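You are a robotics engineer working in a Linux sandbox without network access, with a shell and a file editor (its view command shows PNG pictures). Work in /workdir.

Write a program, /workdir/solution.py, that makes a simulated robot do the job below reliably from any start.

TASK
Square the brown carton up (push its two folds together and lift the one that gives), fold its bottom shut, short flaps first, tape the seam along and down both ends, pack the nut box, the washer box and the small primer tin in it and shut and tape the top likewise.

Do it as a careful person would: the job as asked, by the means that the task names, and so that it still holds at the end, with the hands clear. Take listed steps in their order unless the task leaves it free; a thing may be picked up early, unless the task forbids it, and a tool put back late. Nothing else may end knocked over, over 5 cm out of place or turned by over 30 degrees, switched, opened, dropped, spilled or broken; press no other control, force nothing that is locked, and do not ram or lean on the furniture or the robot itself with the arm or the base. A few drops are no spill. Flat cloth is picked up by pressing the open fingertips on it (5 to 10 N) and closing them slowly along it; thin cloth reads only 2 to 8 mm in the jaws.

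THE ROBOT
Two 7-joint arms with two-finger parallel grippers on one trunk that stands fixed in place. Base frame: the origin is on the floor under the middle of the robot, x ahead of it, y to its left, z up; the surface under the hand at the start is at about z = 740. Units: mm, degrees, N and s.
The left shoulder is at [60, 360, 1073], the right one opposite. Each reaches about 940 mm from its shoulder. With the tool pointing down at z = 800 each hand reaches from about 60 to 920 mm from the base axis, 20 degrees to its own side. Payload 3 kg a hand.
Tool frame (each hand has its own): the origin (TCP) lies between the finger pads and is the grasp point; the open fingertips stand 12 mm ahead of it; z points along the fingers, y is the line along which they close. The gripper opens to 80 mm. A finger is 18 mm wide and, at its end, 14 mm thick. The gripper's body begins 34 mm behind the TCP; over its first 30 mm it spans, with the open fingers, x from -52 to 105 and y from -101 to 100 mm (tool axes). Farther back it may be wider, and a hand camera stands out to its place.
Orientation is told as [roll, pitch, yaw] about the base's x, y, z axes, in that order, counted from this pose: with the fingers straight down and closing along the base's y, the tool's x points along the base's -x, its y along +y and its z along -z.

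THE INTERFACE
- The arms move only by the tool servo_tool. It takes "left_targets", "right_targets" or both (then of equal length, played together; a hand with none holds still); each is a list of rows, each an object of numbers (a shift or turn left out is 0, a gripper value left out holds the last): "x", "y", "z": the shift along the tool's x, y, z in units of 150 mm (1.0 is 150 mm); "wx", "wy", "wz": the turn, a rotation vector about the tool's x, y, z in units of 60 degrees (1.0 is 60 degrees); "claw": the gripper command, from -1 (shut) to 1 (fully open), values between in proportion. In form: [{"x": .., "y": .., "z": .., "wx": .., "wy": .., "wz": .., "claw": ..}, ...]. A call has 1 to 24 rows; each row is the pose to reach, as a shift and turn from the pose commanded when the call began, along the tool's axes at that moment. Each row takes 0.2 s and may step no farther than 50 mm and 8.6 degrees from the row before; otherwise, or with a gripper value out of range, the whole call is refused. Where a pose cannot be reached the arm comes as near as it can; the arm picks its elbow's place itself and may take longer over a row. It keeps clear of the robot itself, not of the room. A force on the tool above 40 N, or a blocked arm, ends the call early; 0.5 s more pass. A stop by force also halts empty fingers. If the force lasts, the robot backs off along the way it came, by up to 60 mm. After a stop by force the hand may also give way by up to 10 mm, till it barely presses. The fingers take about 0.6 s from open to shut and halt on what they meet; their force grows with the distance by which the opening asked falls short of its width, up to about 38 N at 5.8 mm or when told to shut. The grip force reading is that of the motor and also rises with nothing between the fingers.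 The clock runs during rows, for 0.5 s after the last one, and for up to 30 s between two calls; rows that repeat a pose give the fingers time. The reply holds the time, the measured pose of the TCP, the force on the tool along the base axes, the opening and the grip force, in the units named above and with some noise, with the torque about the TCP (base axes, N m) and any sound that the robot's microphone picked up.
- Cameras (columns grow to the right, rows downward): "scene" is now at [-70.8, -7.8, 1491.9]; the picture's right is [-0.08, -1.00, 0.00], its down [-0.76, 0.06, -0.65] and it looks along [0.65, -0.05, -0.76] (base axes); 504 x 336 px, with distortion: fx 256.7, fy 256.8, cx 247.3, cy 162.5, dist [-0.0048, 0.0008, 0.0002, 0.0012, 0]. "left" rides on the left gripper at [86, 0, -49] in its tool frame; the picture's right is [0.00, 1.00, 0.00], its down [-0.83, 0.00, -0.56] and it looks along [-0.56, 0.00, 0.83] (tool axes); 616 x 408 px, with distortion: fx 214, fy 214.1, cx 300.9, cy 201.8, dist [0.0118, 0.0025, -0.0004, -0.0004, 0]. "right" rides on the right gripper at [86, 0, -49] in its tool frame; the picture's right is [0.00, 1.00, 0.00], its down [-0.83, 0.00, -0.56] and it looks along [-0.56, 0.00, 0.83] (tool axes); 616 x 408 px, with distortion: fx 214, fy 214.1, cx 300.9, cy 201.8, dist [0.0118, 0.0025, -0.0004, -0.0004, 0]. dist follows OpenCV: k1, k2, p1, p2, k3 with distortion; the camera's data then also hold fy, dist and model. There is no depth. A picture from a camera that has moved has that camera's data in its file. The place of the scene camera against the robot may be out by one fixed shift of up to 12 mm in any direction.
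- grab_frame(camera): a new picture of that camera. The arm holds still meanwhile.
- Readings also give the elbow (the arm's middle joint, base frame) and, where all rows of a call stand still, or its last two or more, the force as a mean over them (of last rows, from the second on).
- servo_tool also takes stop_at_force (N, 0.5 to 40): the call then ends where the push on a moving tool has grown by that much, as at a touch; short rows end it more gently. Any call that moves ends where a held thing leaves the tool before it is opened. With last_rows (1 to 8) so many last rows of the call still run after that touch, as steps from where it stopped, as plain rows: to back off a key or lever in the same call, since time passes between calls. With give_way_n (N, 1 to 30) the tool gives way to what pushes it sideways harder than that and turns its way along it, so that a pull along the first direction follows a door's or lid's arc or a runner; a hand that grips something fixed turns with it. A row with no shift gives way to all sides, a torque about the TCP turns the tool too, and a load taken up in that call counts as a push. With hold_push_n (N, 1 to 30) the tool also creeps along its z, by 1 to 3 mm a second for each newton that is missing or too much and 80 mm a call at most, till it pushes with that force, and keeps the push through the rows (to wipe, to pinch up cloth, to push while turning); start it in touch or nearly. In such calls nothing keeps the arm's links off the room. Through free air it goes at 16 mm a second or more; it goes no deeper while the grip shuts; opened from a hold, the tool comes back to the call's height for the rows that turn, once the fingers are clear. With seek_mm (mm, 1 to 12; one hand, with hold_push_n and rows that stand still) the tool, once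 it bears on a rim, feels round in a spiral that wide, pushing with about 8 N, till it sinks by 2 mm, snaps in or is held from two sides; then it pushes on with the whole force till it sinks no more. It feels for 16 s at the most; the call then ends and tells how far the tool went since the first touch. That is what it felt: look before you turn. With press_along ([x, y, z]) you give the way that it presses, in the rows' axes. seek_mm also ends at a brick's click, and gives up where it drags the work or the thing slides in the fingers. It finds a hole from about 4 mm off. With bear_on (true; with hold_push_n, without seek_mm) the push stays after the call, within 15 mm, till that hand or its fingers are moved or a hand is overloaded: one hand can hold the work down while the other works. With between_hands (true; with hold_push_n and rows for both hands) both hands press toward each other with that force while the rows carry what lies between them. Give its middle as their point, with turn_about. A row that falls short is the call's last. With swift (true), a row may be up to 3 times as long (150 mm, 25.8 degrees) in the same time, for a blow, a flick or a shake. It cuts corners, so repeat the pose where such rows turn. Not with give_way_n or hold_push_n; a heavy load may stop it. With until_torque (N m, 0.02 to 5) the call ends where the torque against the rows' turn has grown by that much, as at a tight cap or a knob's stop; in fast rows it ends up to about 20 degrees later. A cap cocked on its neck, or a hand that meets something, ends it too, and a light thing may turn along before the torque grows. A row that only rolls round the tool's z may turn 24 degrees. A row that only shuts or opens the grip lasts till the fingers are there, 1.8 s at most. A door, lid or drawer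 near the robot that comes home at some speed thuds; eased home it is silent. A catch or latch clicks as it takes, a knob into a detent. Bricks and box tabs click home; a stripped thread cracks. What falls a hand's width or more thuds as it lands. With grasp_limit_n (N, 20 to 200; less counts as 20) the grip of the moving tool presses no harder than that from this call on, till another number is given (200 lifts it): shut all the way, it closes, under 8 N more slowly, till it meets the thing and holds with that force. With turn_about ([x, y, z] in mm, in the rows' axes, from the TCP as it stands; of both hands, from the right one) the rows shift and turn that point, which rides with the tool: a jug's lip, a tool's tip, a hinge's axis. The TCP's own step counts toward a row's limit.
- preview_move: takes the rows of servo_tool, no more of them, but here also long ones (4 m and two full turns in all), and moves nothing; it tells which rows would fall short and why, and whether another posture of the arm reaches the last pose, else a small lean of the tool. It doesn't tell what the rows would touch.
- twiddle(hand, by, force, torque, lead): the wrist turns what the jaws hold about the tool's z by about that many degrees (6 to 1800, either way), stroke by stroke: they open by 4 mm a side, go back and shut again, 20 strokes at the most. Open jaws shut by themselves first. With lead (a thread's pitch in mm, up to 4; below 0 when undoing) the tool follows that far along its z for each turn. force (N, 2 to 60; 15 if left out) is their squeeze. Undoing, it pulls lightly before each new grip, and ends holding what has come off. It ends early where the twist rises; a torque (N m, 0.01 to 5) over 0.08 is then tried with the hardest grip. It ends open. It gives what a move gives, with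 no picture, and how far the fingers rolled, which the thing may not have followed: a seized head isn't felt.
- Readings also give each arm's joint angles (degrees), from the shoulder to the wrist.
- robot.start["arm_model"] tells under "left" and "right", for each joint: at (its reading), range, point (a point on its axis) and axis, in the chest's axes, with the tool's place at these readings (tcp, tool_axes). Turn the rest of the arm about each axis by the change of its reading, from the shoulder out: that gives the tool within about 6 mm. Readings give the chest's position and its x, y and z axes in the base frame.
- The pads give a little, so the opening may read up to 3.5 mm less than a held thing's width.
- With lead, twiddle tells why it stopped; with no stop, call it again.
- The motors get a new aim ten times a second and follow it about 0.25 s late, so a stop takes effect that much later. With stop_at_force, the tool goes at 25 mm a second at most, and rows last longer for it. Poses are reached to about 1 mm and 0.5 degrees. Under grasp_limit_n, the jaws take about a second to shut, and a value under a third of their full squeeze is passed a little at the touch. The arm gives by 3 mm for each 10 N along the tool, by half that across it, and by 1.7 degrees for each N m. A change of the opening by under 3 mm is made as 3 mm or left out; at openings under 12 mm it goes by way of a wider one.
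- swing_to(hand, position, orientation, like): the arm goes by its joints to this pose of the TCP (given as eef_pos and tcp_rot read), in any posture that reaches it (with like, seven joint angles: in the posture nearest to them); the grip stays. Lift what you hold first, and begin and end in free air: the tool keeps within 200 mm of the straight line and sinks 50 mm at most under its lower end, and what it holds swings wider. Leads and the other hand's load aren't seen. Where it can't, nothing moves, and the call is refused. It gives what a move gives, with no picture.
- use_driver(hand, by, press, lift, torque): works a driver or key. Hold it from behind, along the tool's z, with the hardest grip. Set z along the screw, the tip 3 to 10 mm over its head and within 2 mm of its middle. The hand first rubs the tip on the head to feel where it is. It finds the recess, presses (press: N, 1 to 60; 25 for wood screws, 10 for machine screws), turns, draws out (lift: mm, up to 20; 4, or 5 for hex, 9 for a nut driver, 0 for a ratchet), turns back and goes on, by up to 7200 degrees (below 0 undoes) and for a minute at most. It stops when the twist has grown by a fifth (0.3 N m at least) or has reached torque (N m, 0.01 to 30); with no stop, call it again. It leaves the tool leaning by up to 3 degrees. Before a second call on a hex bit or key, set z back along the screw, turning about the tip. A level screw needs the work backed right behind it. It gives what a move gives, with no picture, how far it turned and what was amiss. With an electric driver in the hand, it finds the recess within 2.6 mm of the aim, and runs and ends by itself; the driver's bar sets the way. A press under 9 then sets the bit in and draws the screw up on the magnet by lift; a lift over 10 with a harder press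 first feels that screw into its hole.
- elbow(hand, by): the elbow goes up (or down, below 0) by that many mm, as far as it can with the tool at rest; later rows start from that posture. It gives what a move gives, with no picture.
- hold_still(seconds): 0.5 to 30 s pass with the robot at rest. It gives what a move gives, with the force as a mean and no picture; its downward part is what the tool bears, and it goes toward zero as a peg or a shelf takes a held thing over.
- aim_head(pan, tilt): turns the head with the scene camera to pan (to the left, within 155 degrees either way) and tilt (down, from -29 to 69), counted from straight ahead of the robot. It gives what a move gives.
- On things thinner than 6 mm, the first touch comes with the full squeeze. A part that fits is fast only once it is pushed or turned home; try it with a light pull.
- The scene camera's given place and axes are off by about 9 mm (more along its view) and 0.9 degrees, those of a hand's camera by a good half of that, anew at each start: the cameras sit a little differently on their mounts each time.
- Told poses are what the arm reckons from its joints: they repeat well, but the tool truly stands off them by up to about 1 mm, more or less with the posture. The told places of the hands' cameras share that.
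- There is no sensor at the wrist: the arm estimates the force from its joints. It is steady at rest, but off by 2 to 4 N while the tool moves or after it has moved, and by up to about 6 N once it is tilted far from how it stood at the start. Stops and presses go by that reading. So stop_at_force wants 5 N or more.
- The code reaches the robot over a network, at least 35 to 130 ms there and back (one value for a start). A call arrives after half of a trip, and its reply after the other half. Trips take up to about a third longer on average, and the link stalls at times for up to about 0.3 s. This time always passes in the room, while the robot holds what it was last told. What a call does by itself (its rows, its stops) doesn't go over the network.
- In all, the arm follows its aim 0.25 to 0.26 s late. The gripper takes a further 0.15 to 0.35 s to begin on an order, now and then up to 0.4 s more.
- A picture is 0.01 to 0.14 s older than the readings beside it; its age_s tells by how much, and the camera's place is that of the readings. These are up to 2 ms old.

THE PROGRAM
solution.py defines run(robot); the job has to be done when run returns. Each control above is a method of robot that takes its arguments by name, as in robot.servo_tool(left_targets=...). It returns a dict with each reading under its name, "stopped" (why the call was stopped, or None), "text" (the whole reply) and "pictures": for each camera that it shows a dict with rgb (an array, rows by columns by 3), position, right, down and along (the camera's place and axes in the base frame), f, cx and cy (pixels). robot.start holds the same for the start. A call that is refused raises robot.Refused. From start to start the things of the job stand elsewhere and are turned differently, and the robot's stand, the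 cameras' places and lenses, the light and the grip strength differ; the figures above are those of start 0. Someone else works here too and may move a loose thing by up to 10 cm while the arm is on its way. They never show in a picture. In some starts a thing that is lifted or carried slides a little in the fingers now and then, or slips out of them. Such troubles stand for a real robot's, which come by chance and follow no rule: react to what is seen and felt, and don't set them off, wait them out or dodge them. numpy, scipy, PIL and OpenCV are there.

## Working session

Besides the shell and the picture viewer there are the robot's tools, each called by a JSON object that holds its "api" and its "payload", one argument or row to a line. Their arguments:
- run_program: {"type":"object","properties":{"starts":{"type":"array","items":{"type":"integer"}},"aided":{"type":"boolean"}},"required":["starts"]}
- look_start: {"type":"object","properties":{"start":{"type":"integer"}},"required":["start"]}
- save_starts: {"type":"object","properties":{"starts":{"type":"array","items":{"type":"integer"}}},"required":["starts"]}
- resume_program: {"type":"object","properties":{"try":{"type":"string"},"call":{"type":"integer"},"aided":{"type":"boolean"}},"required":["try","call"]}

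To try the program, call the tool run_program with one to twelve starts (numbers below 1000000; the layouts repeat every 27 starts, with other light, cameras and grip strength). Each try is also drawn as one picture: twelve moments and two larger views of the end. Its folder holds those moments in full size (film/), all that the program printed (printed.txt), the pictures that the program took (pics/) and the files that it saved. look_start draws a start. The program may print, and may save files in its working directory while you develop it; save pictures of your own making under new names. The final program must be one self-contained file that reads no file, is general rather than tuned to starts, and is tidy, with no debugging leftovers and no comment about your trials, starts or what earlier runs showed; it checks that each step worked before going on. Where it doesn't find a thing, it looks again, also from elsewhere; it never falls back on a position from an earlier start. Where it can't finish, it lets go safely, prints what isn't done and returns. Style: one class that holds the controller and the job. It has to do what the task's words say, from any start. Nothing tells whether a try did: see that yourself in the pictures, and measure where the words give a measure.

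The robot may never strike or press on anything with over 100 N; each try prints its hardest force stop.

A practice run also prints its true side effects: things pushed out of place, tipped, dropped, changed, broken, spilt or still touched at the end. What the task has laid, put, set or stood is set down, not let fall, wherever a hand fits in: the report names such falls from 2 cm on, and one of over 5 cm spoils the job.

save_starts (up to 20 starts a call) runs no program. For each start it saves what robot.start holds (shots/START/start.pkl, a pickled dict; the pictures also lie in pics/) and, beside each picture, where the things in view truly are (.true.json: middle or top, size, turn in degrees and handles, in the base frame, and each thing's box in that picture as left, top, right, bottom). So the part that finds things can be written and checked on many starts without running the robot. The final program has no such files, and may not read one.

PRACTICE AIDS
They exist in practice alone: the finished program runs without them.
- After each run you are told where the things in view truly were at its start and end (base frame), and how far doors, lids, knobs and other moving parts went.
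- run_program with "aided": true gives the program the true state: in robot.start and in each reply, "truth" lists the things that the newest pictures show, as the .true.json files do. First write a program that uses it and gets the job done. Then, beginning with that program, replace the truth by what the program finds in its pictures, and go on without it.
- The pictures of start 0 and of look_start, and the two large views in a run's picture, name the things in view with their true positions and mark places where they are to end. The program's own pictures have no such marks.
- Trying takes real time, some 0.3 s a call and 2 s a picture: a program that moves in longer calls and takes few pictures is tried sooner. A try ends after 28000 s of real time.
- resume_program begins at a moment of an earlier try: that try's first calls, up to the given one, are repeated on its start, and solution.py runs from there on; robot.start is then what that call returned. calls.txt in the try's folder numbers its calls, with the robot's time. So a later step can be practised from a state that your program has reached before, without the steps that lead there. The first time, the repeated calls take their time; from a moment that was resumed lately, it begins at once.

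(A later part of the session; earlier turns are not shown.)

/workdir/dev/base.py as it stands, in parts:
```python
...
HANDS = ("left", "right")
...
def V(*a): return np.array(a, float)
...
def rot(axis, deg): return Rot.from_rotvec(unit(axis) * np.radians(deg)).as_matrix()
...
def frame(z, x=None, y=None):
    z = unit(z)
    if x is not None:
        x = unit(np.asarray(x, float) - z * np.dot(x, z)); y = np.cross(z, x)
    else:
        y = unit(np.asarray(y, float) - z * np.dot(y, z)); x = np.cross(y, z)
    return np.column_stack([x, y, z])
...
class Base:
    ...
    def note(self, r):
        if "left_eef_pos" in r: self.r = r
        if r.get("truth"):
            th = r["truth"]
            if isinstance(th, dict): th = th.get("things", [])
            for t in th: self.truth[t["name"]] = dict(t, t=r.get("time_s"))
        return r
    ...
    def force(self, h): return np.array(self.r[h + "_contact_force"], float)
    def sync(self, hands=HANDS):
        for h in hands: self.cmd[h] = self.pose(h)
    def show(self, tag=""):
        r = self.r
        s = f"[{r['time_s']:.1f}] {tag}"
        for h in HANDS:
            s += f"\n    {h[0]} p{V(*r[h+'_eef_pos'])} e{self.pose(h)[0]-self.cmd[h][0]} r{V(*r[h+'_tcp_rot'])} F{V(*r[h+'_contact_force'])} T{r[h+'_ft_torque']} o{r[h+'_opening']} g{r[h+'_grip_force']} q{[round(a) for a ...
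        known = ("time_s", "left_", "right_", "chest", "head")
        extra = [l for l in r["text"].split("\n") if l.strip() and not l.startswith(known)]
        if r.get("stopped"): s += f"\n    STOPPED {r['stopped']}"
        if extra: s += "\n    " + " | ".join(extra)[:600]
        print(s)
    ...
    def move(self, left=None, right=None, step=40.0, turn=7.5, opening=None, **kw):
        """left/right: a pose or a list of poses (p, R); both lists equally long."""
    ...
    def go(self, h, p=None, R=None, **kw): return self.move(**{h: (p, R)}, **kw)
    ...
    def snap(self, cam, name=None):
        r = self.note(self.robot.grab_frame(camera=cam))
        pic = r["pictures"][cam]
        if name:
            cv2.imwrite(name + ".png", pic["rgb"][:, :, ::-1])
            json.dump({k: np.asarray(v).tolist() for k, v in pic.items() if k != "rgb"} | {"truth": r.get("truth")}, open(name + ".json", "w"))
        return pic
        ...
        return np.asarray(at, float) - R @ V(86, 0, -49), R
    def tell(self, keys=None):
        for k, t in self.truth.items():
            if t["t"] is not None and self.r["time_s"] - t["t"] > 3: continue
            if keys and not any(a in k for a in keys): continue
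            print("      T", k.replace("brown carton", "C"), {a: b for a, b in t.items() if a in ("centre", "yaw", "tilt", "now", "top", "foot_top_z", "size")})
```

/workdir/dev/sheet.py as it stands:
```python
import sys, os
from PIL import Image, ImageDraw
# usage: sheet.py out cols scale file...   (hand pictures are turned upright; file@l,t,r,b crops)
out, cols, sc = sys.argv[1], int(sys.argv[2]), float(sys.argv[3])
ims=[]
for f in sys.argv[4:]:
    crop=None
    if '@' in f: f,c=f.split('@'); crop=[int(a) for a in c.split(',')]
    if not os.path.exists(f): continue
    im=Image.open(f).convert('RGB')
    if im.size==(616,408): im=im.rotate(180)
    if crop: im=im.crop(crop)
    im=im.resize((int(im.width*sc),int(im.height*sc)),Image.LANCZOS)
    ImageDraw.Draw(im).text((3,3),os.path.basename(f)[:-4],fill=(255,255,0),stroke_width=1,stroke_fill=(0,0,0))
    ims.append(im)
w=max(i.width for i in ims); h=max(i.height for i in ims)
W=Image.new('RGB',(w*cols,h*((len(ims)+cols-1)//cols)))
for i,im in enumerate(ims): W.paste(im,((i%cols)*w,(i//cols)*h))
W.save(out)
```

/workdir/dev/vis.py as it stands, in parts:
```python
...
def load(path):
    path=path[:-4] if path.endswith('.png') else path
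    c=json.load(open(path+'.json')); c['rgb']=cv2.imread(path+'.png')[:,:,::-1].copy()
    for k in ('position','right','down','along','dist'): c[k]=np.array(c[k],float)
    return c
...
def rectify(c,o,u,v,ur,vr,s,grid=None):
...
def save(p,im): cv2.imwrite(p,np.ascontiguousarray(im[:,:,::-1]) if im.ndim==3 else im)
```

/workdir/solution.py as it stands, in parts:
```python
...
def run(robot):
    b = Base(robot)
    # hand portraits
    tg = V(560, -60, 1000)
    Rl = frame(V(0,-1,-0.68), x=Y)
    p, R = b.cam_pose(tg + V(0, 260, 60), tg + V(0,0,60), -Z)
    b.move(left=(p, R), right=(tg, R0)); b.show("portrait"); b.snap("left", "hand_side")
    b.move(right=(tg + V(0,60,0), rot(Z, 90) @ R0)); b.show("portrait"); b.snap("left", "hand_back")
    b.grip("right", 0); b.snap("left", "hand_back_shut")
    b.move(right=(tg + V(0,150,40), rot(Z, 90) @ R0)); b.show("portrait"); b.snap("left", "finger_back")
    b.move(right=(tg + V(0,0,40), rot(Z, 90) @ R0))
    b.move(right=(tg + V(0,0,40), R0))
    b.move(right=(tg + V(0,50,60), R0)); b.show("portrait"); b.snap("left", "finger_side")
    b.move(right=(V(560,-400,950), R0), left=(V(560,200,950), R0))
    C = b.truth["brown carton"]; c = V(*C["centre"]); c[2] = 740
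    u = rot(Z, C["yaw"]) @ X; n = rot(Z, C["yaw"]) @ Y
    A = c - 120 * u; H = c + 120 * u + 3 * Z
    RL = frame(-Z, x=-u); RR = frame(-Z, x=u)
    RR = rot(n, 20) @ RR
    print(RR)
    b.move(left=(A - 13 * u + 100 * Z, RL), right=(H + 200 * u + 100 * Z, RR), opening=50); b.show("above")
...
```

View /workdir/pics/a.png

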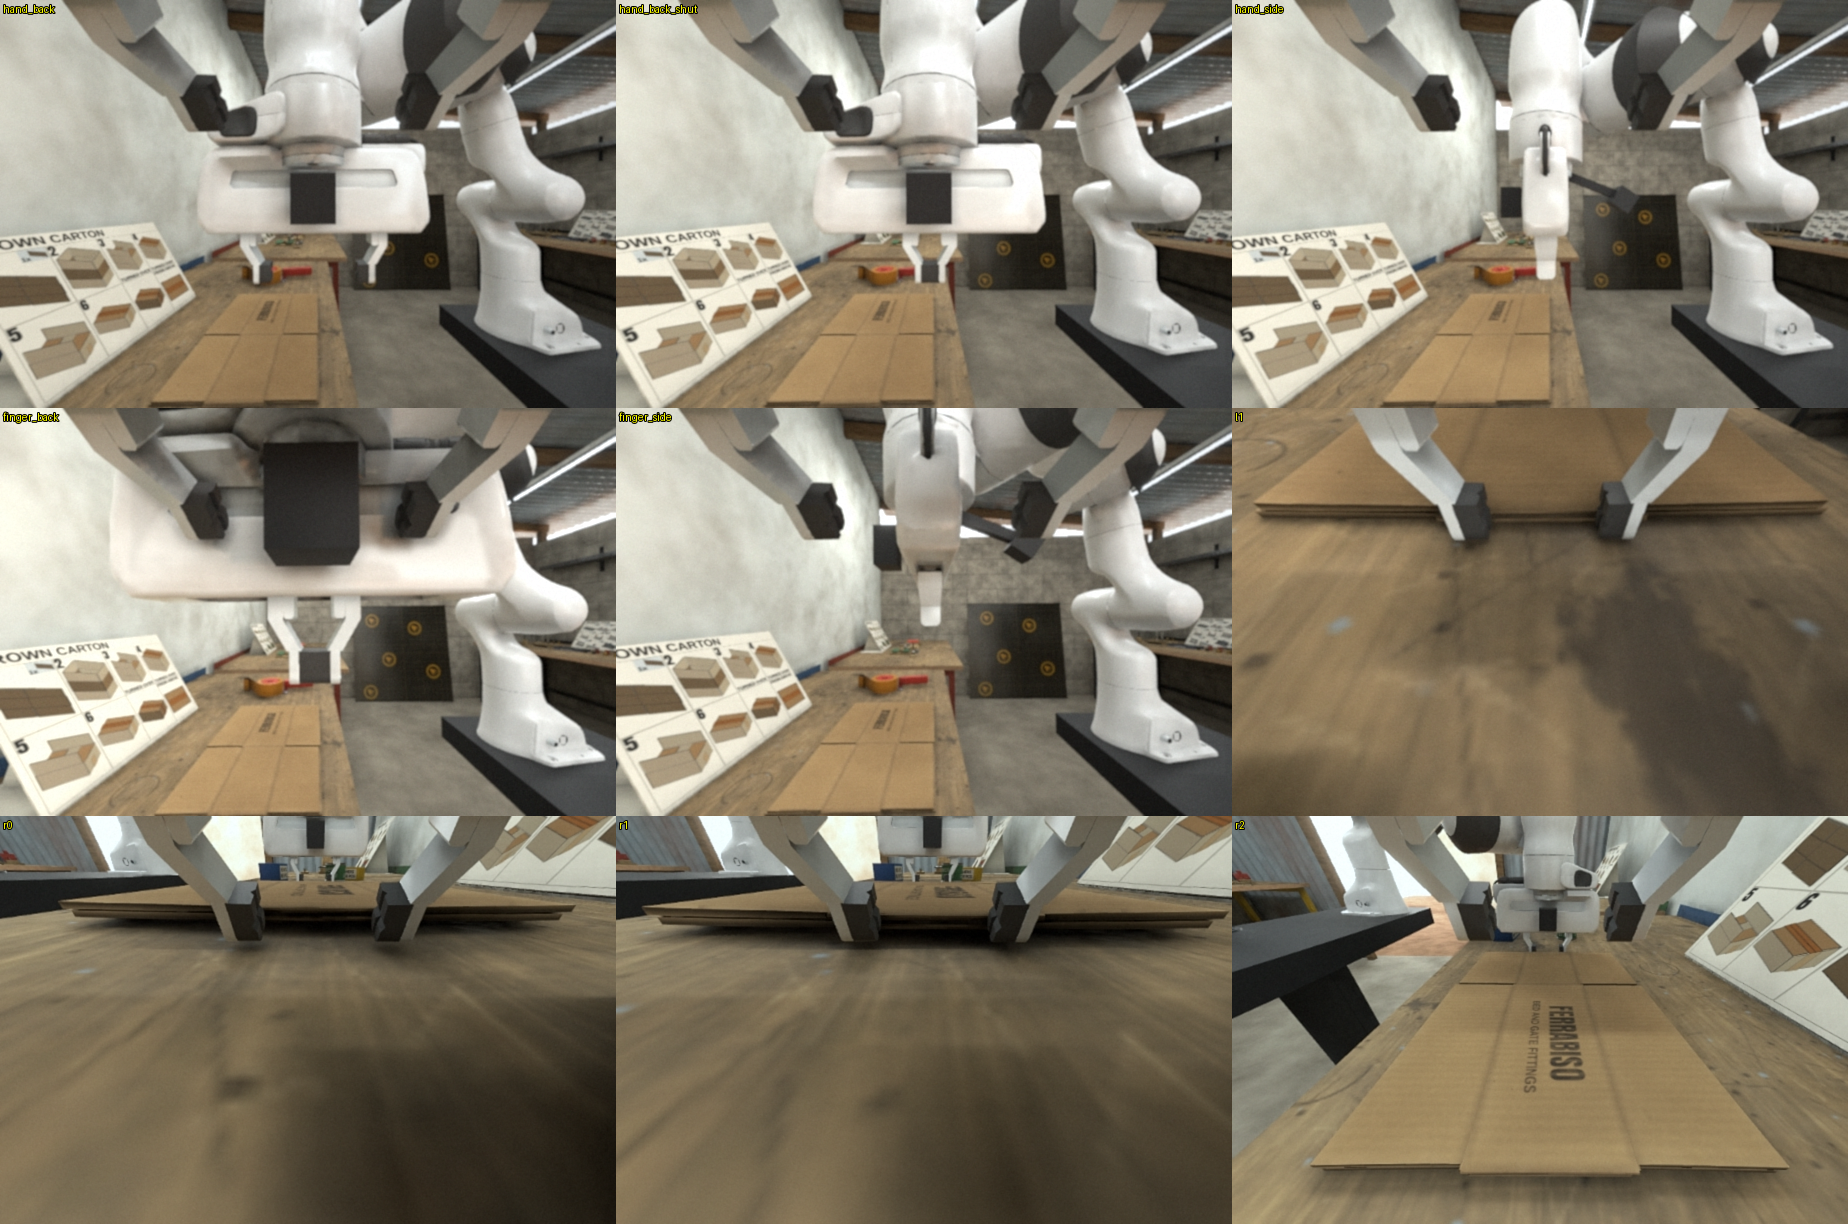

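```bash
cd /workdir; python3 - <<'EOF'
import sys; sys.path.insert(0,'dev')
from vis import *
R='runs/006_start2/'
i0=rectify(load(R+'finger_side'),[560.3,-10.2,1060],[-1,0,0],[0,0,1],(-70,120),(-20,160),4,10)
i1=rectify(load(R+'hand_back'),[560.3,0.1,1000],[-1,0,0],[0,0,1],(-120,120),(-20,160),4,10)
i2=rectify(load(R+'finger_back'),[561.7,85.8+9,1036.4],[-1,0,0],[0,0,1],(-50,50),(-20,45),6,10)
i3=rectify(load(R+'finger_side'),[560.3,-10.2+14,1060],[-1,0,0],[0,0,1],(-50,50),(-20,45),6,10)
W=np.zeros((1110,1720,3),np.uint8); W[:720,:760]=i0; W[:720,760:]=i1; W[720:,:600]=i2; W[720:,600:1200]=i3
save('pics/b.png',W)
s=open('dev/base.py').read()
s=s[:s.index('    def tell(')]+'''    def state(self, tag="", cams=("scene",), save=False):
        seen = {}
        for cam in cams:
            r = self.robot.grab_frame(camera=cam); self.note(r)
            for t in r.get("truth") or []: seen[t["name"]] = t
            if save:
                pic = r["pictures"][cam]; name = tag.replace(" ", "_") + "_" + cam[0]
                cv2.imwrite(name + ".png", pic["rgb"][:, :, ::-1])
                json.dump({k: np.asarray(v).tolist() for k, v in pic.items() if k != "rgb"} | {"truth": r.get("truth")}, open(name + ".json", "w"))
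        ang = " ".join(f"{''.join(w[0] for w in k.split()[2:4]).upper()}={t['now']:.0f}" for k, t in sorted(seen.items(), key=lambda a: a[0].split()[::-1]) if "now" in t)
        oth = " ".join(f"{k.split()[-1]}:{[int(a) for a in t.get('centre', t.get('top'))]} y{t.get('yaw')} t{t.get('tilt')}" for k, t in seen.items() if "now" not in t and not any(w in k for w in ("box", "tin", "leaflet")))
        print(f"   TRUE {tag}: {ang} | {oth}")
        return seen
'''
s=s.replace('''if l.strip() and not l.startswith(known)]''','''if l.strip() and not l.startswith(known) and "joints allow" not in l and not l.startswith("stopped in row")]''')
s=s.replace('''s += f"\\n    STOPPED {r['stopped']}"''','''s += f"\\n    STOPPED {r['stopped'][:110]}"''')
s=s.replace('def show(self, tag=""):','def show(self, tag="", hands=HANDS):').replace('''        for h in HANDS:
            s +=''','''        for h in hands:
            s +=''')
open('dev/base.py','w').write(s)
EOF
cat > dev/e5.py <<'EOF'
def run(robot):
    b = Base(robot)
    C = b.truth["brown carton"]; c = V(*C["centre"]); c[2] = 740
    u = rot(Z, C["yaw"]) @ X; n = rot(Z, C["yaw"]) @ Y
    A = c - 120 * u; H = c + 120 * u + 3 * Z
    RL = rot(n, -20) @ frame(-Z, x=-u); RR = frame(-Z, x=u)
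    edge = V(-9, 0, 4)
    pl = A - 3 * u + 15.5 * Z - 13 * u
    b.move(left=(pl + 100 * Z, RL), right=(H + 195 * u + 100 * Z, RR), opening=50)
    b.move(left=(pl, RL), right=(H + 195 * u + 13 * Z, RR)); b.show("down")
    b.go("right", H + 160 * u + 13 * Z, stop_at_force=10, step=3); b.show("touch"); b.state("touch", ("left", "right"), True)
    b.go("right", b.cmd["right"][0] - 1 * u); b.show("pre")
    p0 = b.cmd["right"][0] + RR @ edge
    def arc(a):
        R = rot(n, min(20, (a - 2) * 1.5)) @ RR
        return p0 + 170 * ((np.cos(np.radians(a)) - np.cos(np.radians(2))) * u + (np.sin(np.radians(a)) - np.sin(np.radians(2))) * Z) - R @ edge, R
    a0 = 2
    for a in (5, 10, 20, 35, 50, 65, 75):
        b.move(right=[arc(x) for x in np.linspace(a0, a, 5)[1:]]); a0 = a
        b.show(f"arc {a}"); b.state(f"a{a}", ("scene","right"), True)
    b.snap("left", "l2")
    for a in (65, 50, 35, 20):
        b.move(right=[arc(x) for x in np.linspace(a0, a, 5)[1:]]); a0 = a
        b.show(f"arc {a}"); b.state(f"b{a}", ("scene","right"), True)
EOF
cat dev/base.py dev/e5.py > solution.py
```

```text
(no output)
```

View /workdir/pics/b.png

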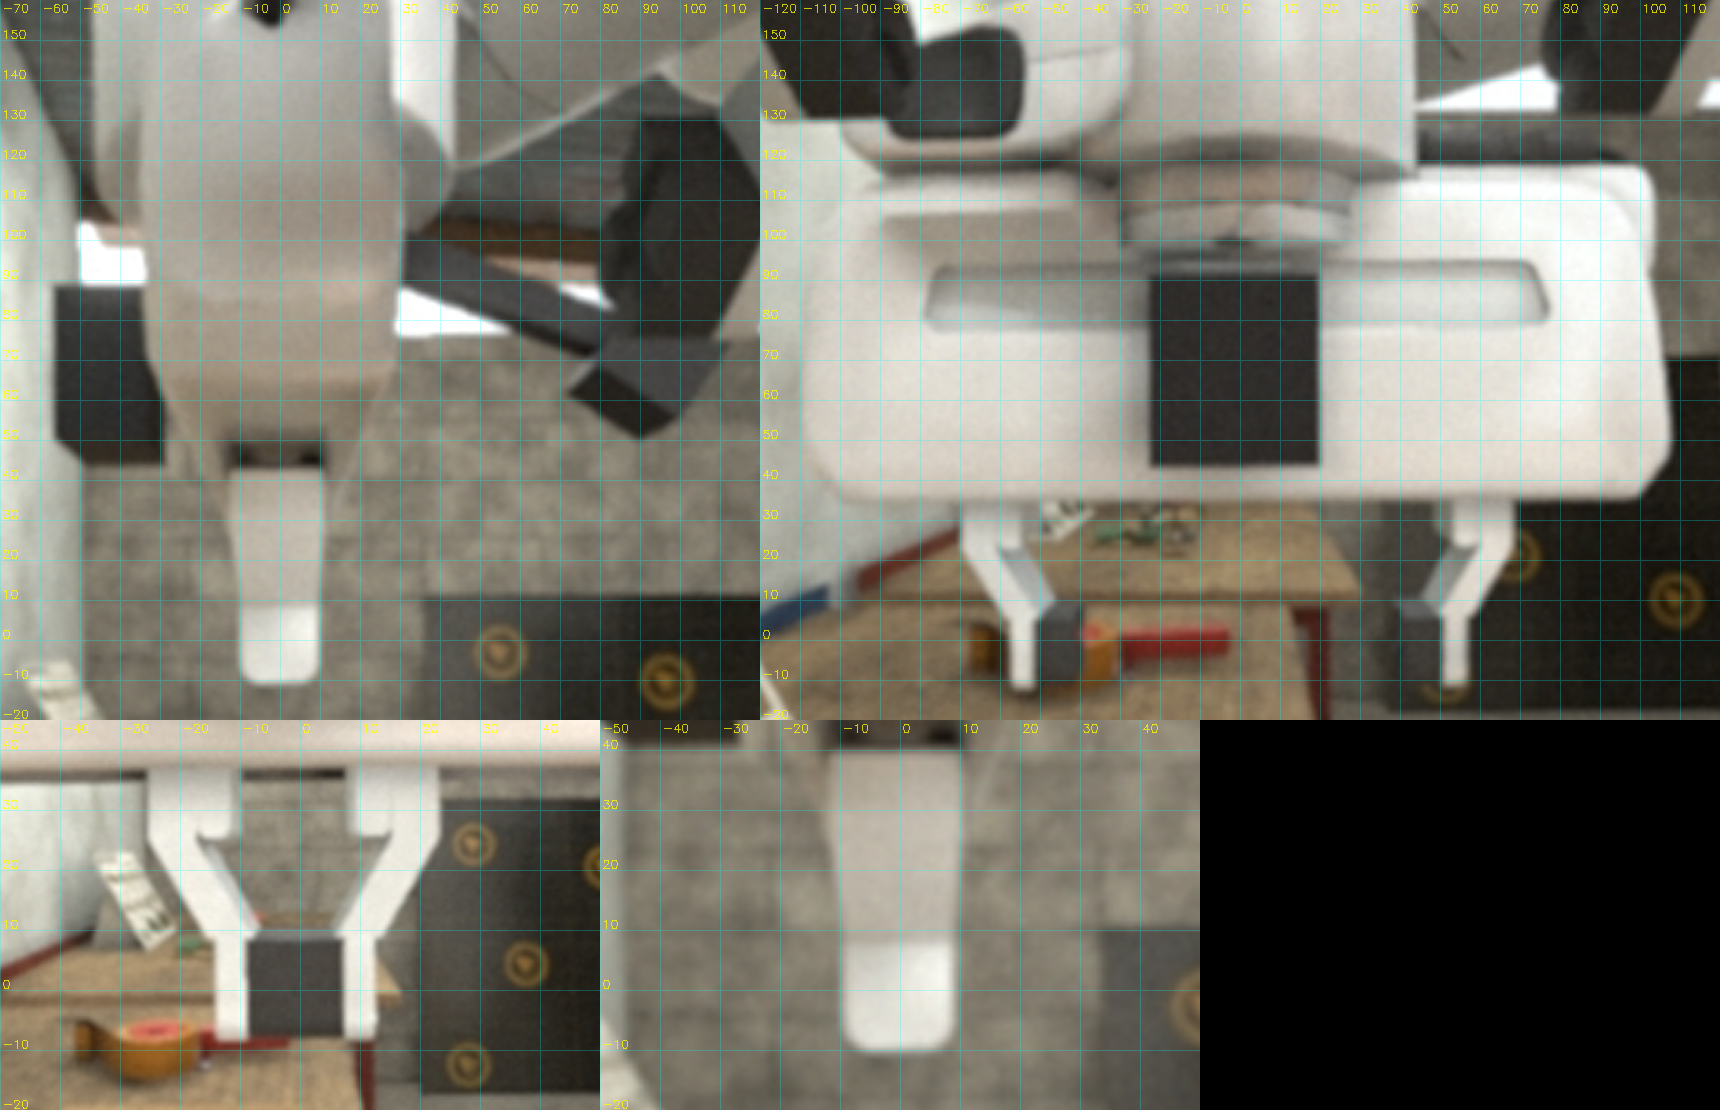

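{"api": "run_program", "payload": {
  "starts": [6],
  "aided": true
}}

```text
start 6: the program ran to its end; ended at 25 s after 40 calls; force stops 0; side effects: parcel left is still touched; picture: runs/007_start6/film.png
truly, at the start (base frame, mm): brown carton middle [597.0, -196.0, 742.0], turned -75.0 degrees; nut box middle [475.0, 95.0, 759.0], turned -86.0 degrees; brown carton inside top [554.0, -207.0, 828.0], turned -75.0 degrees; washer box middle [745.0, 122.0, 756.0], turned 1.0 degrees; small primer tin middle [546.0, 265.0, 760.0], turned 28.0 degrees; brown carton back bottom flap middle [550.0, -384.0, 752.0], turned to 0.0 degrees (shut 90.0, open 0.0); brown carton back wall middle [641.0, -360.0, 752.0], turned to 178.0 degrees (shut 90.0, open 0.0); brown carton front bottom flap middle [507.0, -220.0, 742.0], turned to 0.0 degrees (shut 90.0, open 0.0); brown carton back top flap middle [732.0, -336.0, 752.0], turned to 0.0 degrees (shut 90.0, open 0.0); brown carton left bottom flap middle [501.0, -185.0, 749.0], turned to 0.0 degrees (shut 90.0, open 0.0); brown carton left wall middle [588.0, -162.0, 749.0], turned to 2.0 degrees (shut 90.0, open 0.0); red tape gun middle [599.0, -646.0, 769.0], turned 1.0 degrees; brown carton front top flap middle [688.0, -171.0, 742.0], turned to 0.0 degrees (shut 90.0, open 0.0); brown carton left top flap middle [675.0, -139.0, 749.0], turned to 0.0 degrees (shut 90.0, open 0.0)
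truly, at the end (base frame, mm): brown carton middle [595.0, -190.0, 742.0], turned -75.0 degrees; nut box middle [475.0, 95.0, 759.0], turned -86.0 degrees; brown carton inside top [552.0, -201.0, 828.0], turned -75.0 degrees; washer box middle [745.0, 122.0, 756.0], turned 1.0 degrees; small primer tin middle [546.0, 265.0, 760.0], turned 28.0 degrees; brown carton left wall middle [586.0, -156.0, 749.0], turned to 2.0 degrees (shut 90.0, open 0.0); brown carton right wall middle [648.0, -388.0, 745.0], turned to 2.0 degrees (shut 90.0, open 0.0); brown carton back wall middle [639.0, -354.0, 752.0], turned to 178.0 degrees (shut 90.0, open 0.0); brown carton left top flap middle [673.0, -132.0, 749.0], turned to 0.0 degrees (shut 90.0, open 0.0); brown carton left bottom flap middle [499.0, -179.0, 749.0], turned to 0.0 degrees (shut 90.0, open 0.0); brown carton right top flap middle [735.0, -364.0, 745.0], turned to -0.0 degrees (shut 90.0, open 0.0); brown carton right bottom flap middle [561.0, -411.0, 745.0], turned to -0.0 degrees (shut 90.0, open 0.0); brown carton back top flap middle [729.0, -330.0, 752.0], turned to 0.0 degrees (shut 90.0, open 0.0); brown carton back bottom flap middle [548.0, -378.0, 752.0], turned to 0.0 degrees (shut 90.0, open 0.0); brown carton front top flap middle [686.0, -165.0, 742.0], turned to 0.0 degrees (shut 90.0, open 0.0); brown carton front bottom flap middle [504.0, -214.0, 742.0], turned to 0.0 degrees (shut 90.0, open 0.0)
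truly, parts that move: brown carton back bottom flap turns from 90 (shut) to 0 (open) degrees: 0 at the start, 0 to 0 on the way, 0 at the end; brown carton back wall turns from 90 (shut) to 0 (open) degrees: 178 at the start, 178 to 178 on the way, 178 at the end; brown carton front bottom flap turns from 90 (shut) to 0 (open) degrees: 0 at the start, 0 to 0 on the way, 0 at the end; brown carton back top flap turns from 90 (shut) to 0 (open) degrees: 0 at the start, 0 to 0 on the way, 0 at the end; brown carton left bottom flap turns from 90 (shut) to 0 (open) degrees: 0 at the start, 0 to 0 on the way, 0 at the end; brown carton left wall turns from 90 (shut) to 0 (open) degrees: 2 at the start, 2 to 2 on the way, 2 at the end; brown carton front top flap turns from 90 (shut) to 0 (open) degrees: 0 at the start, 0 to 0 on the way, 0 at the end; brown carton left top flap turns from 90 (shut) to 0 (open) degrees: 0 at the start, 0 to 0 on the way, 0 at the end
 RT=-0 BW=178 LW=2 RW=2 | carton:[595, -189, 742] y-75.0 t0 inside:[552, -201, 828] y-75.0 tNone gun:[599, -646, 769] y1.0 t0
[19.1] arc 75
    l p[562.2 -62.5 755.8] e[0.4 2.1 0.3] r[  0.  -19.8 -74.8] F[0.7 0.3 2.1] T[-0.11, 0.06, 0.02] o50.0 g0.0 q[20, 46, 19, 111, -1, 10, -42]
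    r p[ 640.4 -356.4  911.1] e[ 0.  -0.7 -0.3] r[  0.3 -19.8 105. ] F[ 0.5  0.3 -1.2] T[0.03, -0.14, 0.0] o50.0 g0.1 q[-25, 22, 22, 115, 13, 52, -118]
   TRUE a75: BB=0 FB=0 LB=0 BT=0 FT=0 LT=0 BW=178 LW=2 | carton:[595, -189, 742] y-75.0 t0 inside:[552, -201, 828] y-75.0 tNone gun:[599, -646, 769] y1.0 t0
[20.7] arc 65
    l p[562.2 -62.5 755.8] e[0.4 2.1 0.3] r[  0.  -19.8 -74.8] F[0.1 1.6 2.6] T[-0.15, 0.08, -0.01] o50.0 g0.1 q[20, 46, 19, 111, -1, 10, -42]
    r p[ 647.4 -383.4  900. ] e[-0.2 -0.8 -1.2] r[  0.3 -19.9 105. ] F[-0.3  2.5  0.5] T[-0.21, 0.0, 0.1] o50.0 g0.0 q[-26, 25, 21, 113, 12, 52, -120]
   TRUE b65: BB=0 FB=0 LB=0 BT=0 FT=0 LT=0 BW=178 LW=2 | carton:[595, -190, 742] y-75.0 t0 inside:[552, -201, 828] y-75.0 tNone gun:[599, -646, 769] y1.0 t0
[22.2] arc 50
    l p[562.2 -62.5 755.8] e[0.4 2.1 0.3] r[  0.  -19.8 -74.8] F[-0.2  1.8  2.8] T[-0.15, 0.07, 0.0] o50.0 g0.1 q[20, 46, 19, 111, -1, 10, -42]
    r p[ 656.8 -419.1  876.9] e[-0.5 -0.3 -0.5] r[  0.3 -19.9 105. ] F[0.3 2.3 0.7] T[-0.41, 0.08, 0.16] o50.0 g0.0 q[-28, 29, 19, 109, 11, 52, -122]
   TRUE b50: BB=0 FB=0 LB=0 RB=-0 BT=0 FT=0 LT=0 RT=-0 BW=178 LW=2 RW=2 | carton:[595, -190, 742] y-75.0 t0 inside:[552, -201, 828] y-75.0 tNone gun:[599, -646, 769] y1.0 t0
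[23.8] arc 35
    l p[562.2 -62.5 755.8] e[0.4 2.1 0.3] r[  0.  -19.8 -74.8] F[0.  1.3 2.5] T[-0.15, 0.07, 0.02] o50.0 g0.0 q[20, 46, 19, 111, -1, 10, -42]
    r p[ 664.8 -447.9  844.4] e[-0.2 -0.2 -0.3] r[  0.3 -19.9 105. ] F[0.1 2.2 0. ] T[-0.27, 0.08, -0.02] o50.0 g0.1 q[-28, 35, 18, 106, 10, 51, -125]
   TRUE b35: BB=0 FB=0 LB=0 RB=-0 BT=0 FT=0 LT=0 RT=-0 BW=178 LW=2 RW=2 | carton:[595, -190, 742] y-75.0 t0 inside:[552, -201, 828] y-75.0 tNone gun:[599, -646, 769] y1.0 t0
[25.3] arc 20
    l p[562.2 -62.5 755.8] e[0.4 2.1 0.3] r[ -0.1 -19.8 -74.8] F[0.  1.3 2.1] T[-0.14, 0.06, 0.0] o50.0 g0.1 q[20, 46, 19, 111, -1, 10, -42]
    r p[ 670.2 -468.3  804.6] e[-0.1 -0.8 -0.7] r[  0.3 -19.9 105. ] F[-0.3  2.   0.8] T[-0.15, 0.04, 0.12] o50.0 g0.1 q[-29, 40, 16, 102, 8, 49, -126]
   TRUE b20: BB=0 FB=0 LB=0 RB=-0 BT=0 FT=0 LT=0 RT=-0 BW=178 LW=2 RW=2 | carton:[595, -190, 742] y-75.0 t0 inside:[552, -201, 828] y-75.0 tNone gun:[599, -646, 769] y1.0 t0
```

```bash
cd /workdir; R=runs/007_start6; head -24 $R/printed.txt | cut -c1-200; python3 dev/sheet.py pics/a.png 2 3 $R/touch_l.png@160,30,460,170 $R/touch_r.png@160,30,460,170 $R/a5_r.png@160,30,460,170 $R/a10_r.png@160,50,460,220
```

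```text
[5.0] down
    l p[561.3 -64.9 755.6] e[-0.5 -0.3  0.1] r[  0.  -19.8 -74.9] F[ 0.3  1.7 -0.2] T[-0.17, -0.04, 0.09] o50.0 g0.1 q[20, 46, 19, 111, -1, 10, -42]
    r p[ 679.3 -500.5  756.4] e[ 0.8 -0.2  0.4] r[ -0.1   0.  105. ] F[-0.3  1.   0.4] T[-0.24, -0.15, 0.05] o50.0 g0.1 q[-16, 43, 3, 106, -4, 31, -115]
[7.7] touch
    l p[562.2 -62.5 755.9] e[0.4 2.1 0.4] r[  0.  -19.8 -74.9] F[0.5 1.8 1.1] T[-0.13, 0.16, 0.06] o50.1 g0.1 q[20, 46, 19, 111, -1, 10, -42]
    r p[ 673.  -477.5  756.4] e[0. 0. 0.] r[ -0.1   0.  105.1] F[-0.4  0.3  0.5] T[-0.06, -0.16, 0.1] o50.0 g0.0 q[-14, 42, 3, 108, -4, 30, -113]
    STOPPED stopped in row 11 (right hand): the force on the tool changed by as much as was asked; the commanded pose now 
   TRUE touch: BB=0 FB=0 LB=0 RB=-0 BT=0 FT=0 LT=0 RT=-0 BW=178 LW=2 RW=2 | carton:[595, -190, 742] y-75.0 t0 inside:[552, -201, 828] y-75.0 tNone gun:[599, -646, 769] y1.0 t0
[8.6] pre
    l p[562.1 -62.5 755.9] e[0.3 2.1 0.4] r[  0.  -19.8 -74.9] F[0.5 1.9 2.3] T[-0.14, 0.13, 0.05] o50.0 g0.1 q[20, 46, 19, 111, -1, 10, -42]
    r p[ 672.9 -477.5  755.9] e[ 0.2 -1.  -0.5] r[ -0.1   0.  105.1] F[ 0.2 -1.7  0. ] T[-0.13, -0.13, 0.13] o50.0 g0.1 q[-14, 42, 3, 108, -4, 30, -113]
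[10.0] arc 5
    l p[562.1 -61.8 755.9] e[0.3 2.8 0.4] r[  0.  -19.8 -74.8] F[-0.9  3.7  1.8] T[-0.08, 0.06, 0.06] o50.0 g0.1 q[20, 46, 19, 111, -1, 10, -42]
    r p[ 672.5 -477.5  763.7] e[-0.2 -1.2 -0.9] r[ -0.2  -4.2 105.1] F[ 1.2 -2.5 -0.6] T[-0.19, 0.05, -0.05] o50.0 g0.0 q[-18, 42, 7, 107, -1, 34, -117]
   TRUE a5: BB=0 FB=0 LB=0 RB=-0 BT=0 FT=0 LT=0 RT=-0 BW=178 LW=2 RW=2 | carton:[595, -189, 742] y-75.0 t0 inside:[552, -200, 828] y-75.0 tNone gun:[599, -646, 769] y1.0 t0
[11.5] arc 10
    l p[562.3 -62.7 755.9] e[0.5 1.9 0.4] r[  0.  -19.9 -74.8] F[0.4 1.3 2.6] T[-0.17, 0.07, 0.0] o50.0 g0.1 q[20, 46, 19, 111, -1, 10, -42]
    r p[ 672.2 -475.2  778. ] e[-0.1 -0.4 -0. ] r[ -0.1 -12.1 105.1] F[ 0.8  1.1 -0.3] T[-0.14, 0.02, -0.06] o50.0 g0.0 q[-24, 42, 12, 104, 4, 41, -123]
   TRUE a10: BB=0 FB=0 LB=0 RB=-0 BT=0 FT=0 LT=0 RT=-0 BW=178 LW=2 RW=2 | carton:[595, -189, 742] y-75.0 t0 inside:[552, -201, 828] y-75.0 tNone gun:[599, -646, 769] y1.0 t0
[13.1] arc 20
    l p[562.2 -62.5 755.9] e[0.4 2.1 0.4] r[  0.  -19.8 -74.8] F[1.  0.4 1.3] T[-0.14, 0.07, 0.0] o50.0 g0.1 q[20, 46, 19, 111, -1, 10, -42]
    r p[ 670.2 -468.   804.8] e[-0.1 -0.5 -0.5] r[  0.3 -19.9 105. ] F[ 0.2  1.  -1.4] T[-0.14, 0.12, -0.21] o50.0 g0.1 q[-28, 40, 16, 102, 9, 49, -126]
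   TRUE a20: BB=0 FB=0 LB=0 RB=-0 BT=0 FT=0 LT=0 RT=-0 BW=178 LW=2 RW=2 | carton:[595, -189, 742] y-75.0 t0 inside:[552, -201, 828] y-75.0 tNone
[14.6] arc 35
```

View /workdir/pics/a.png

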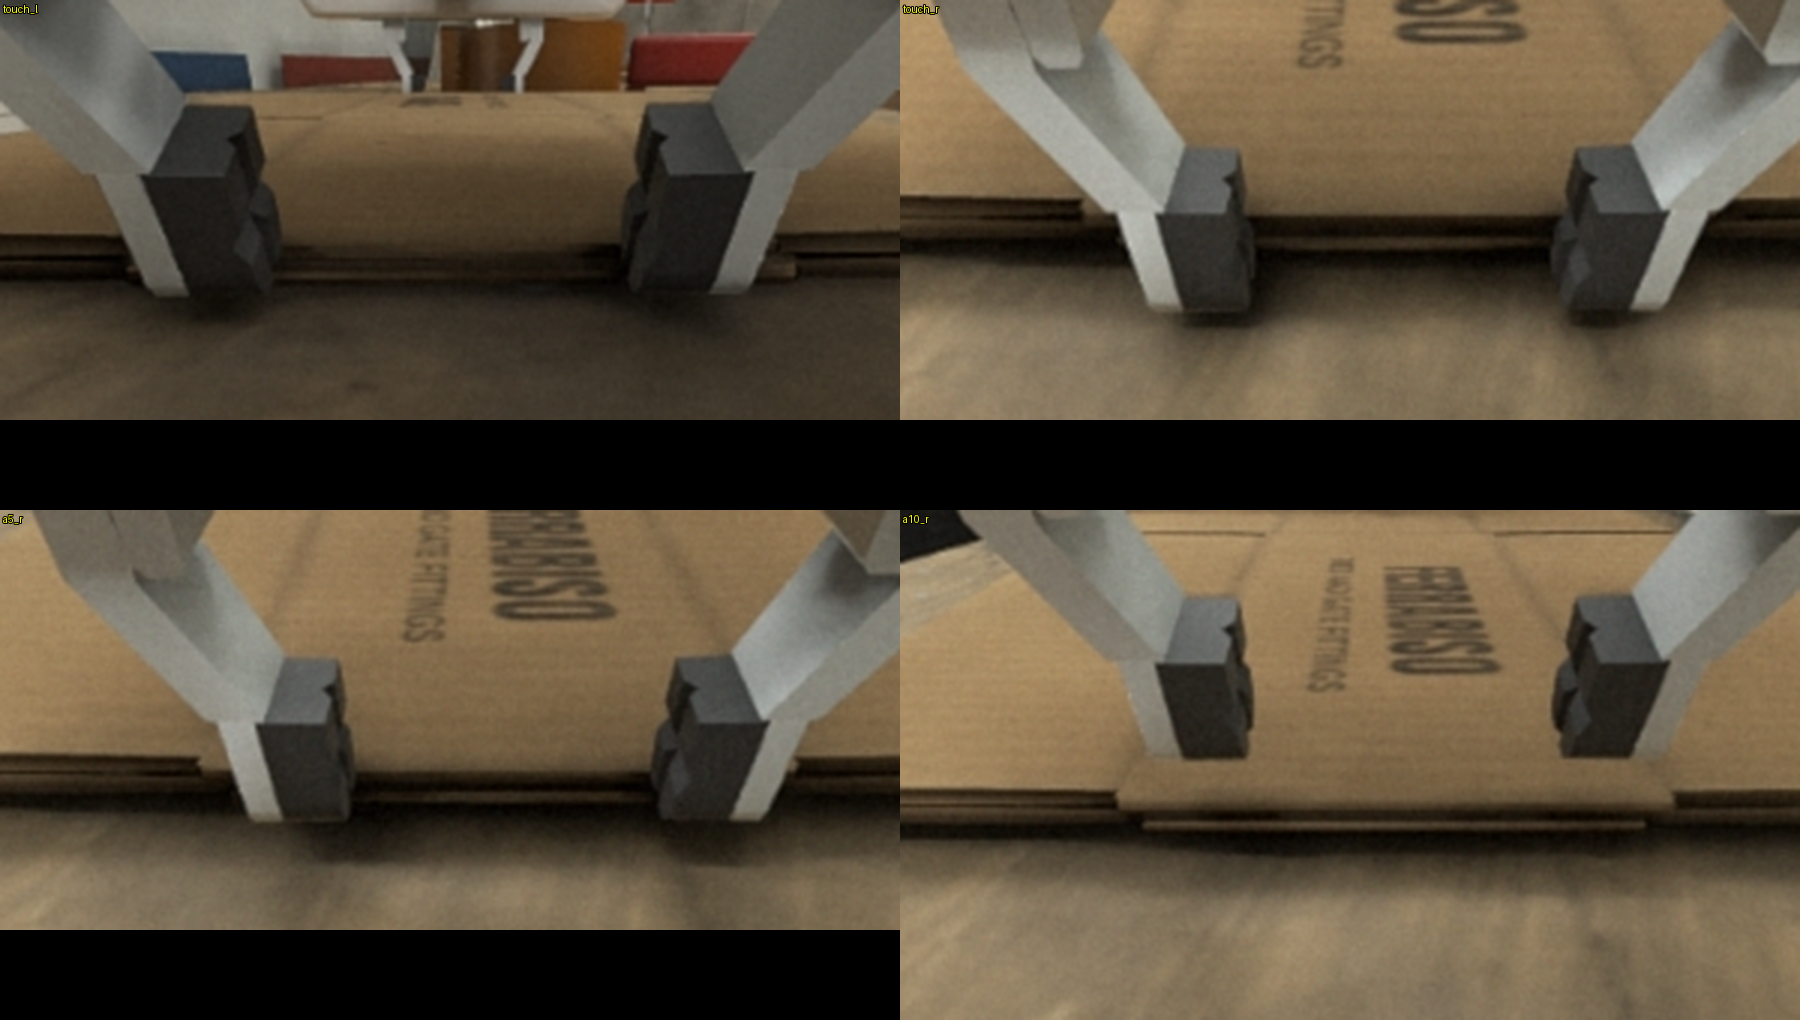

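```bash
cd /workdir; python3 - <<'EOF'
s=open('dev/e5.py').read()
s=s.replace('''    b.go("right", b.cmd["right"][0] - 1 * u); b.show("pre")
''','''    for i in range(8):
        b.go("right", b.cmd["right"][0] - 2 * u); b.show("pre")
        if b.force("right") @ u > 11: break
''').replace('H + 195 * u + 13 * Z','H + 195 * u + 11 * Z').replace('H + 160 * u + 13 * Z','H + 160 * u + 11 * Z')
open('dev/e5.py','w').write(s)
EOF
cat > dev/mk.sh <<'EOF'
#!/bin/bash
# builds solution.py from the given dev files and pads the printed tail
cd /workdir
cat "$@" > solution.py
cat >> solution.py <<'EOT'

_run = run
def run(robot):
    try:
        _run(robot)
    finally:
        print("\n" * 2500)
EOT
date
EOF
chmod +x dev/mk.sh; dev/mk.sh dev/base.py dev/e5.py
```

```text
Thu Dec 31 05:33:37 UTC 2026
```

{"api": "run_program", "payload": {
  "starts": [6],
  "aided": true
}}

```text
start 6: the program ran to its end; ended at 29 s after 44 calls; force stops 1, the hardest at 42 N; side effects: parcel left is still touched; picture: runs/008_start6/film.png
truly, at the start (base frame, mm): brown carton middle [597.0, -196.0, 742.0], turned -75.0 degrees; nut box middle [475.0, 95.0, 759.0], turned -86.0 degrees; brown carton inside top [554.0, -207.0, 828.0], turned -75.0 degrees; washer box middle [745.0, 122.0, 756.0], turned 1.0 degrees; small primer tin middle [546.0, 265.0, 760.0], turned 28.0 degrees; brown carton back bottom flap middle [550.0, -384.0, 752.0], turned to 0.0 degrees (shut 90.0, open 0.0); brown carton back wall middle [641.0, -360.0, 752.0], turned to 178.0 degrees (shut 90.0, open 0.0); brown carton front bottom flap middle [507.0, -220.0, 742.0], turned to 0.0 degrees (shut 90.0, open 0.0); brown carton back top flap middle [732.0, -336.0, 752.0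], turned to 0.0 degrees (shut 90.0, open 0.0); brown carton left bottom flap middle [501.0, -185.0, 749.0], turned to 0.0 degrees (shut 90.0, open 0.0); brown carton left wall middle [588.0, -162.0, 749.0], turned to 2.0 degrees (shut 90.0, open 0.0); red tape gun middle [599.0, -646.0, 769.0], turned 1.0 degrees; brown carton front top flap middle [688.0, -171.0, 742.0], turned to 0.0 degrees (shut 90.0, open 0.0); brown carton left top flap middle [675.0, -139.0, 749.0], turned to 0.0 degrees (shut 90.0, open 0.0)
truly, at the end (base frame, mm): brown carton middle [589.0, -167.0, 742.0], turned -75.0 degrees; nut box middle [475.0, 95.0, 759.0], turned -86.0 degrees; brown carton inside top [546.0, -178.0, 828.0], turned -75.0 degrees; washer box middle [745.0, 122.0, 756.0], turned 1.0 degrees; small primer tin middle [546.0, 265.0, 760.0], turned 28.0 degrees; brown carton left wall middle [580.0, -133.0, 749.0], turned to 2.0 degrees (shut 90.0, open 0.0); brown carton right wall middle [642.0, -365.0, 745.0], turned to 2.0 degrees (shut 90.0, open 0.0); brown carton left top flap middle [667.0, -110.0, 749.0], turned to -0.2 degrees (shut 90.0, open 0.0); brown carton left bottom flap middle [494.0, -156.0, 749.0], turned to -0.1 degrees (shut 90.0, open 0.0); brown carton back wall middle [633.0, -331.0, 752.0], turned to 178.0 degrees (shut 90.0, open 0.0); brown carton right bottom flap middle [555.0, -388.0, 745.0], turned to -0.1 degrees (shut 90.0, open 0.0); brown carton right top flap middle [729.0, -342.0, 745.0], turned to -0.0 degrees (shut 90.0, open 0.0); brown carton front top flap middle [680.0, -143.0, 742.0], turned to 0.1 degrees (shut 90.0, open 0.0); brown carton front bottom flap middle [499.0, -191.0, 742.0], turned to 0.1 degrees (shut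 90.0, open 0.0); brown carton back bottom flap middle [542.0, -355.0, 751.0], turned to 0.4 degrees (shut 90.0, open 0.0); brown carton back top flap middle [724.0, -307.0, 751.0], turned to 0.4 degrees (shut 90.0, open 0.0)
truly, parts that move: brown carton back bottom flap turns from 90 (shut) to 0 (open) degrees: 0 at the start, 0 to 0.4 on the way, 0.4 at the end; brown carton back wall turns from 90 (shut) to 0 (open) degrees: 178 at the start, 178 to 178 on the way, 178 at the end; brown carton front bottom flap turns from 90 (shut) to 0 (open) degrees: 0 at the start, 0 to 0.1 on the way, 0.1 at the end; brown carton back top flap turns from 90 (shut) to 0 (open) degrees: 0 at the start, 0 to 0.4 on the way, 0.4 at the end; brown carton left bottom flap turns from 90 (shut) to 0 (open) degrees: 0 at the start, -0.1 to 0 on the way, -0.1 at the end; brown carton left wall turns from 90 (shut) to 0 (open) degrees: 2 at the start, 2 to 2 on the way, 2 at the end; brown carton front top flap turns from 90 (shut) to 0 (open) degrees: 0 at the start, 0 to 0.1 on the way, 0.1 at the end; brown carton left top flap turns from 90 (shut) to 0 (open) degrees: 0 at the start, -0.2 to 0 on the way, -0.2 at the end
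```

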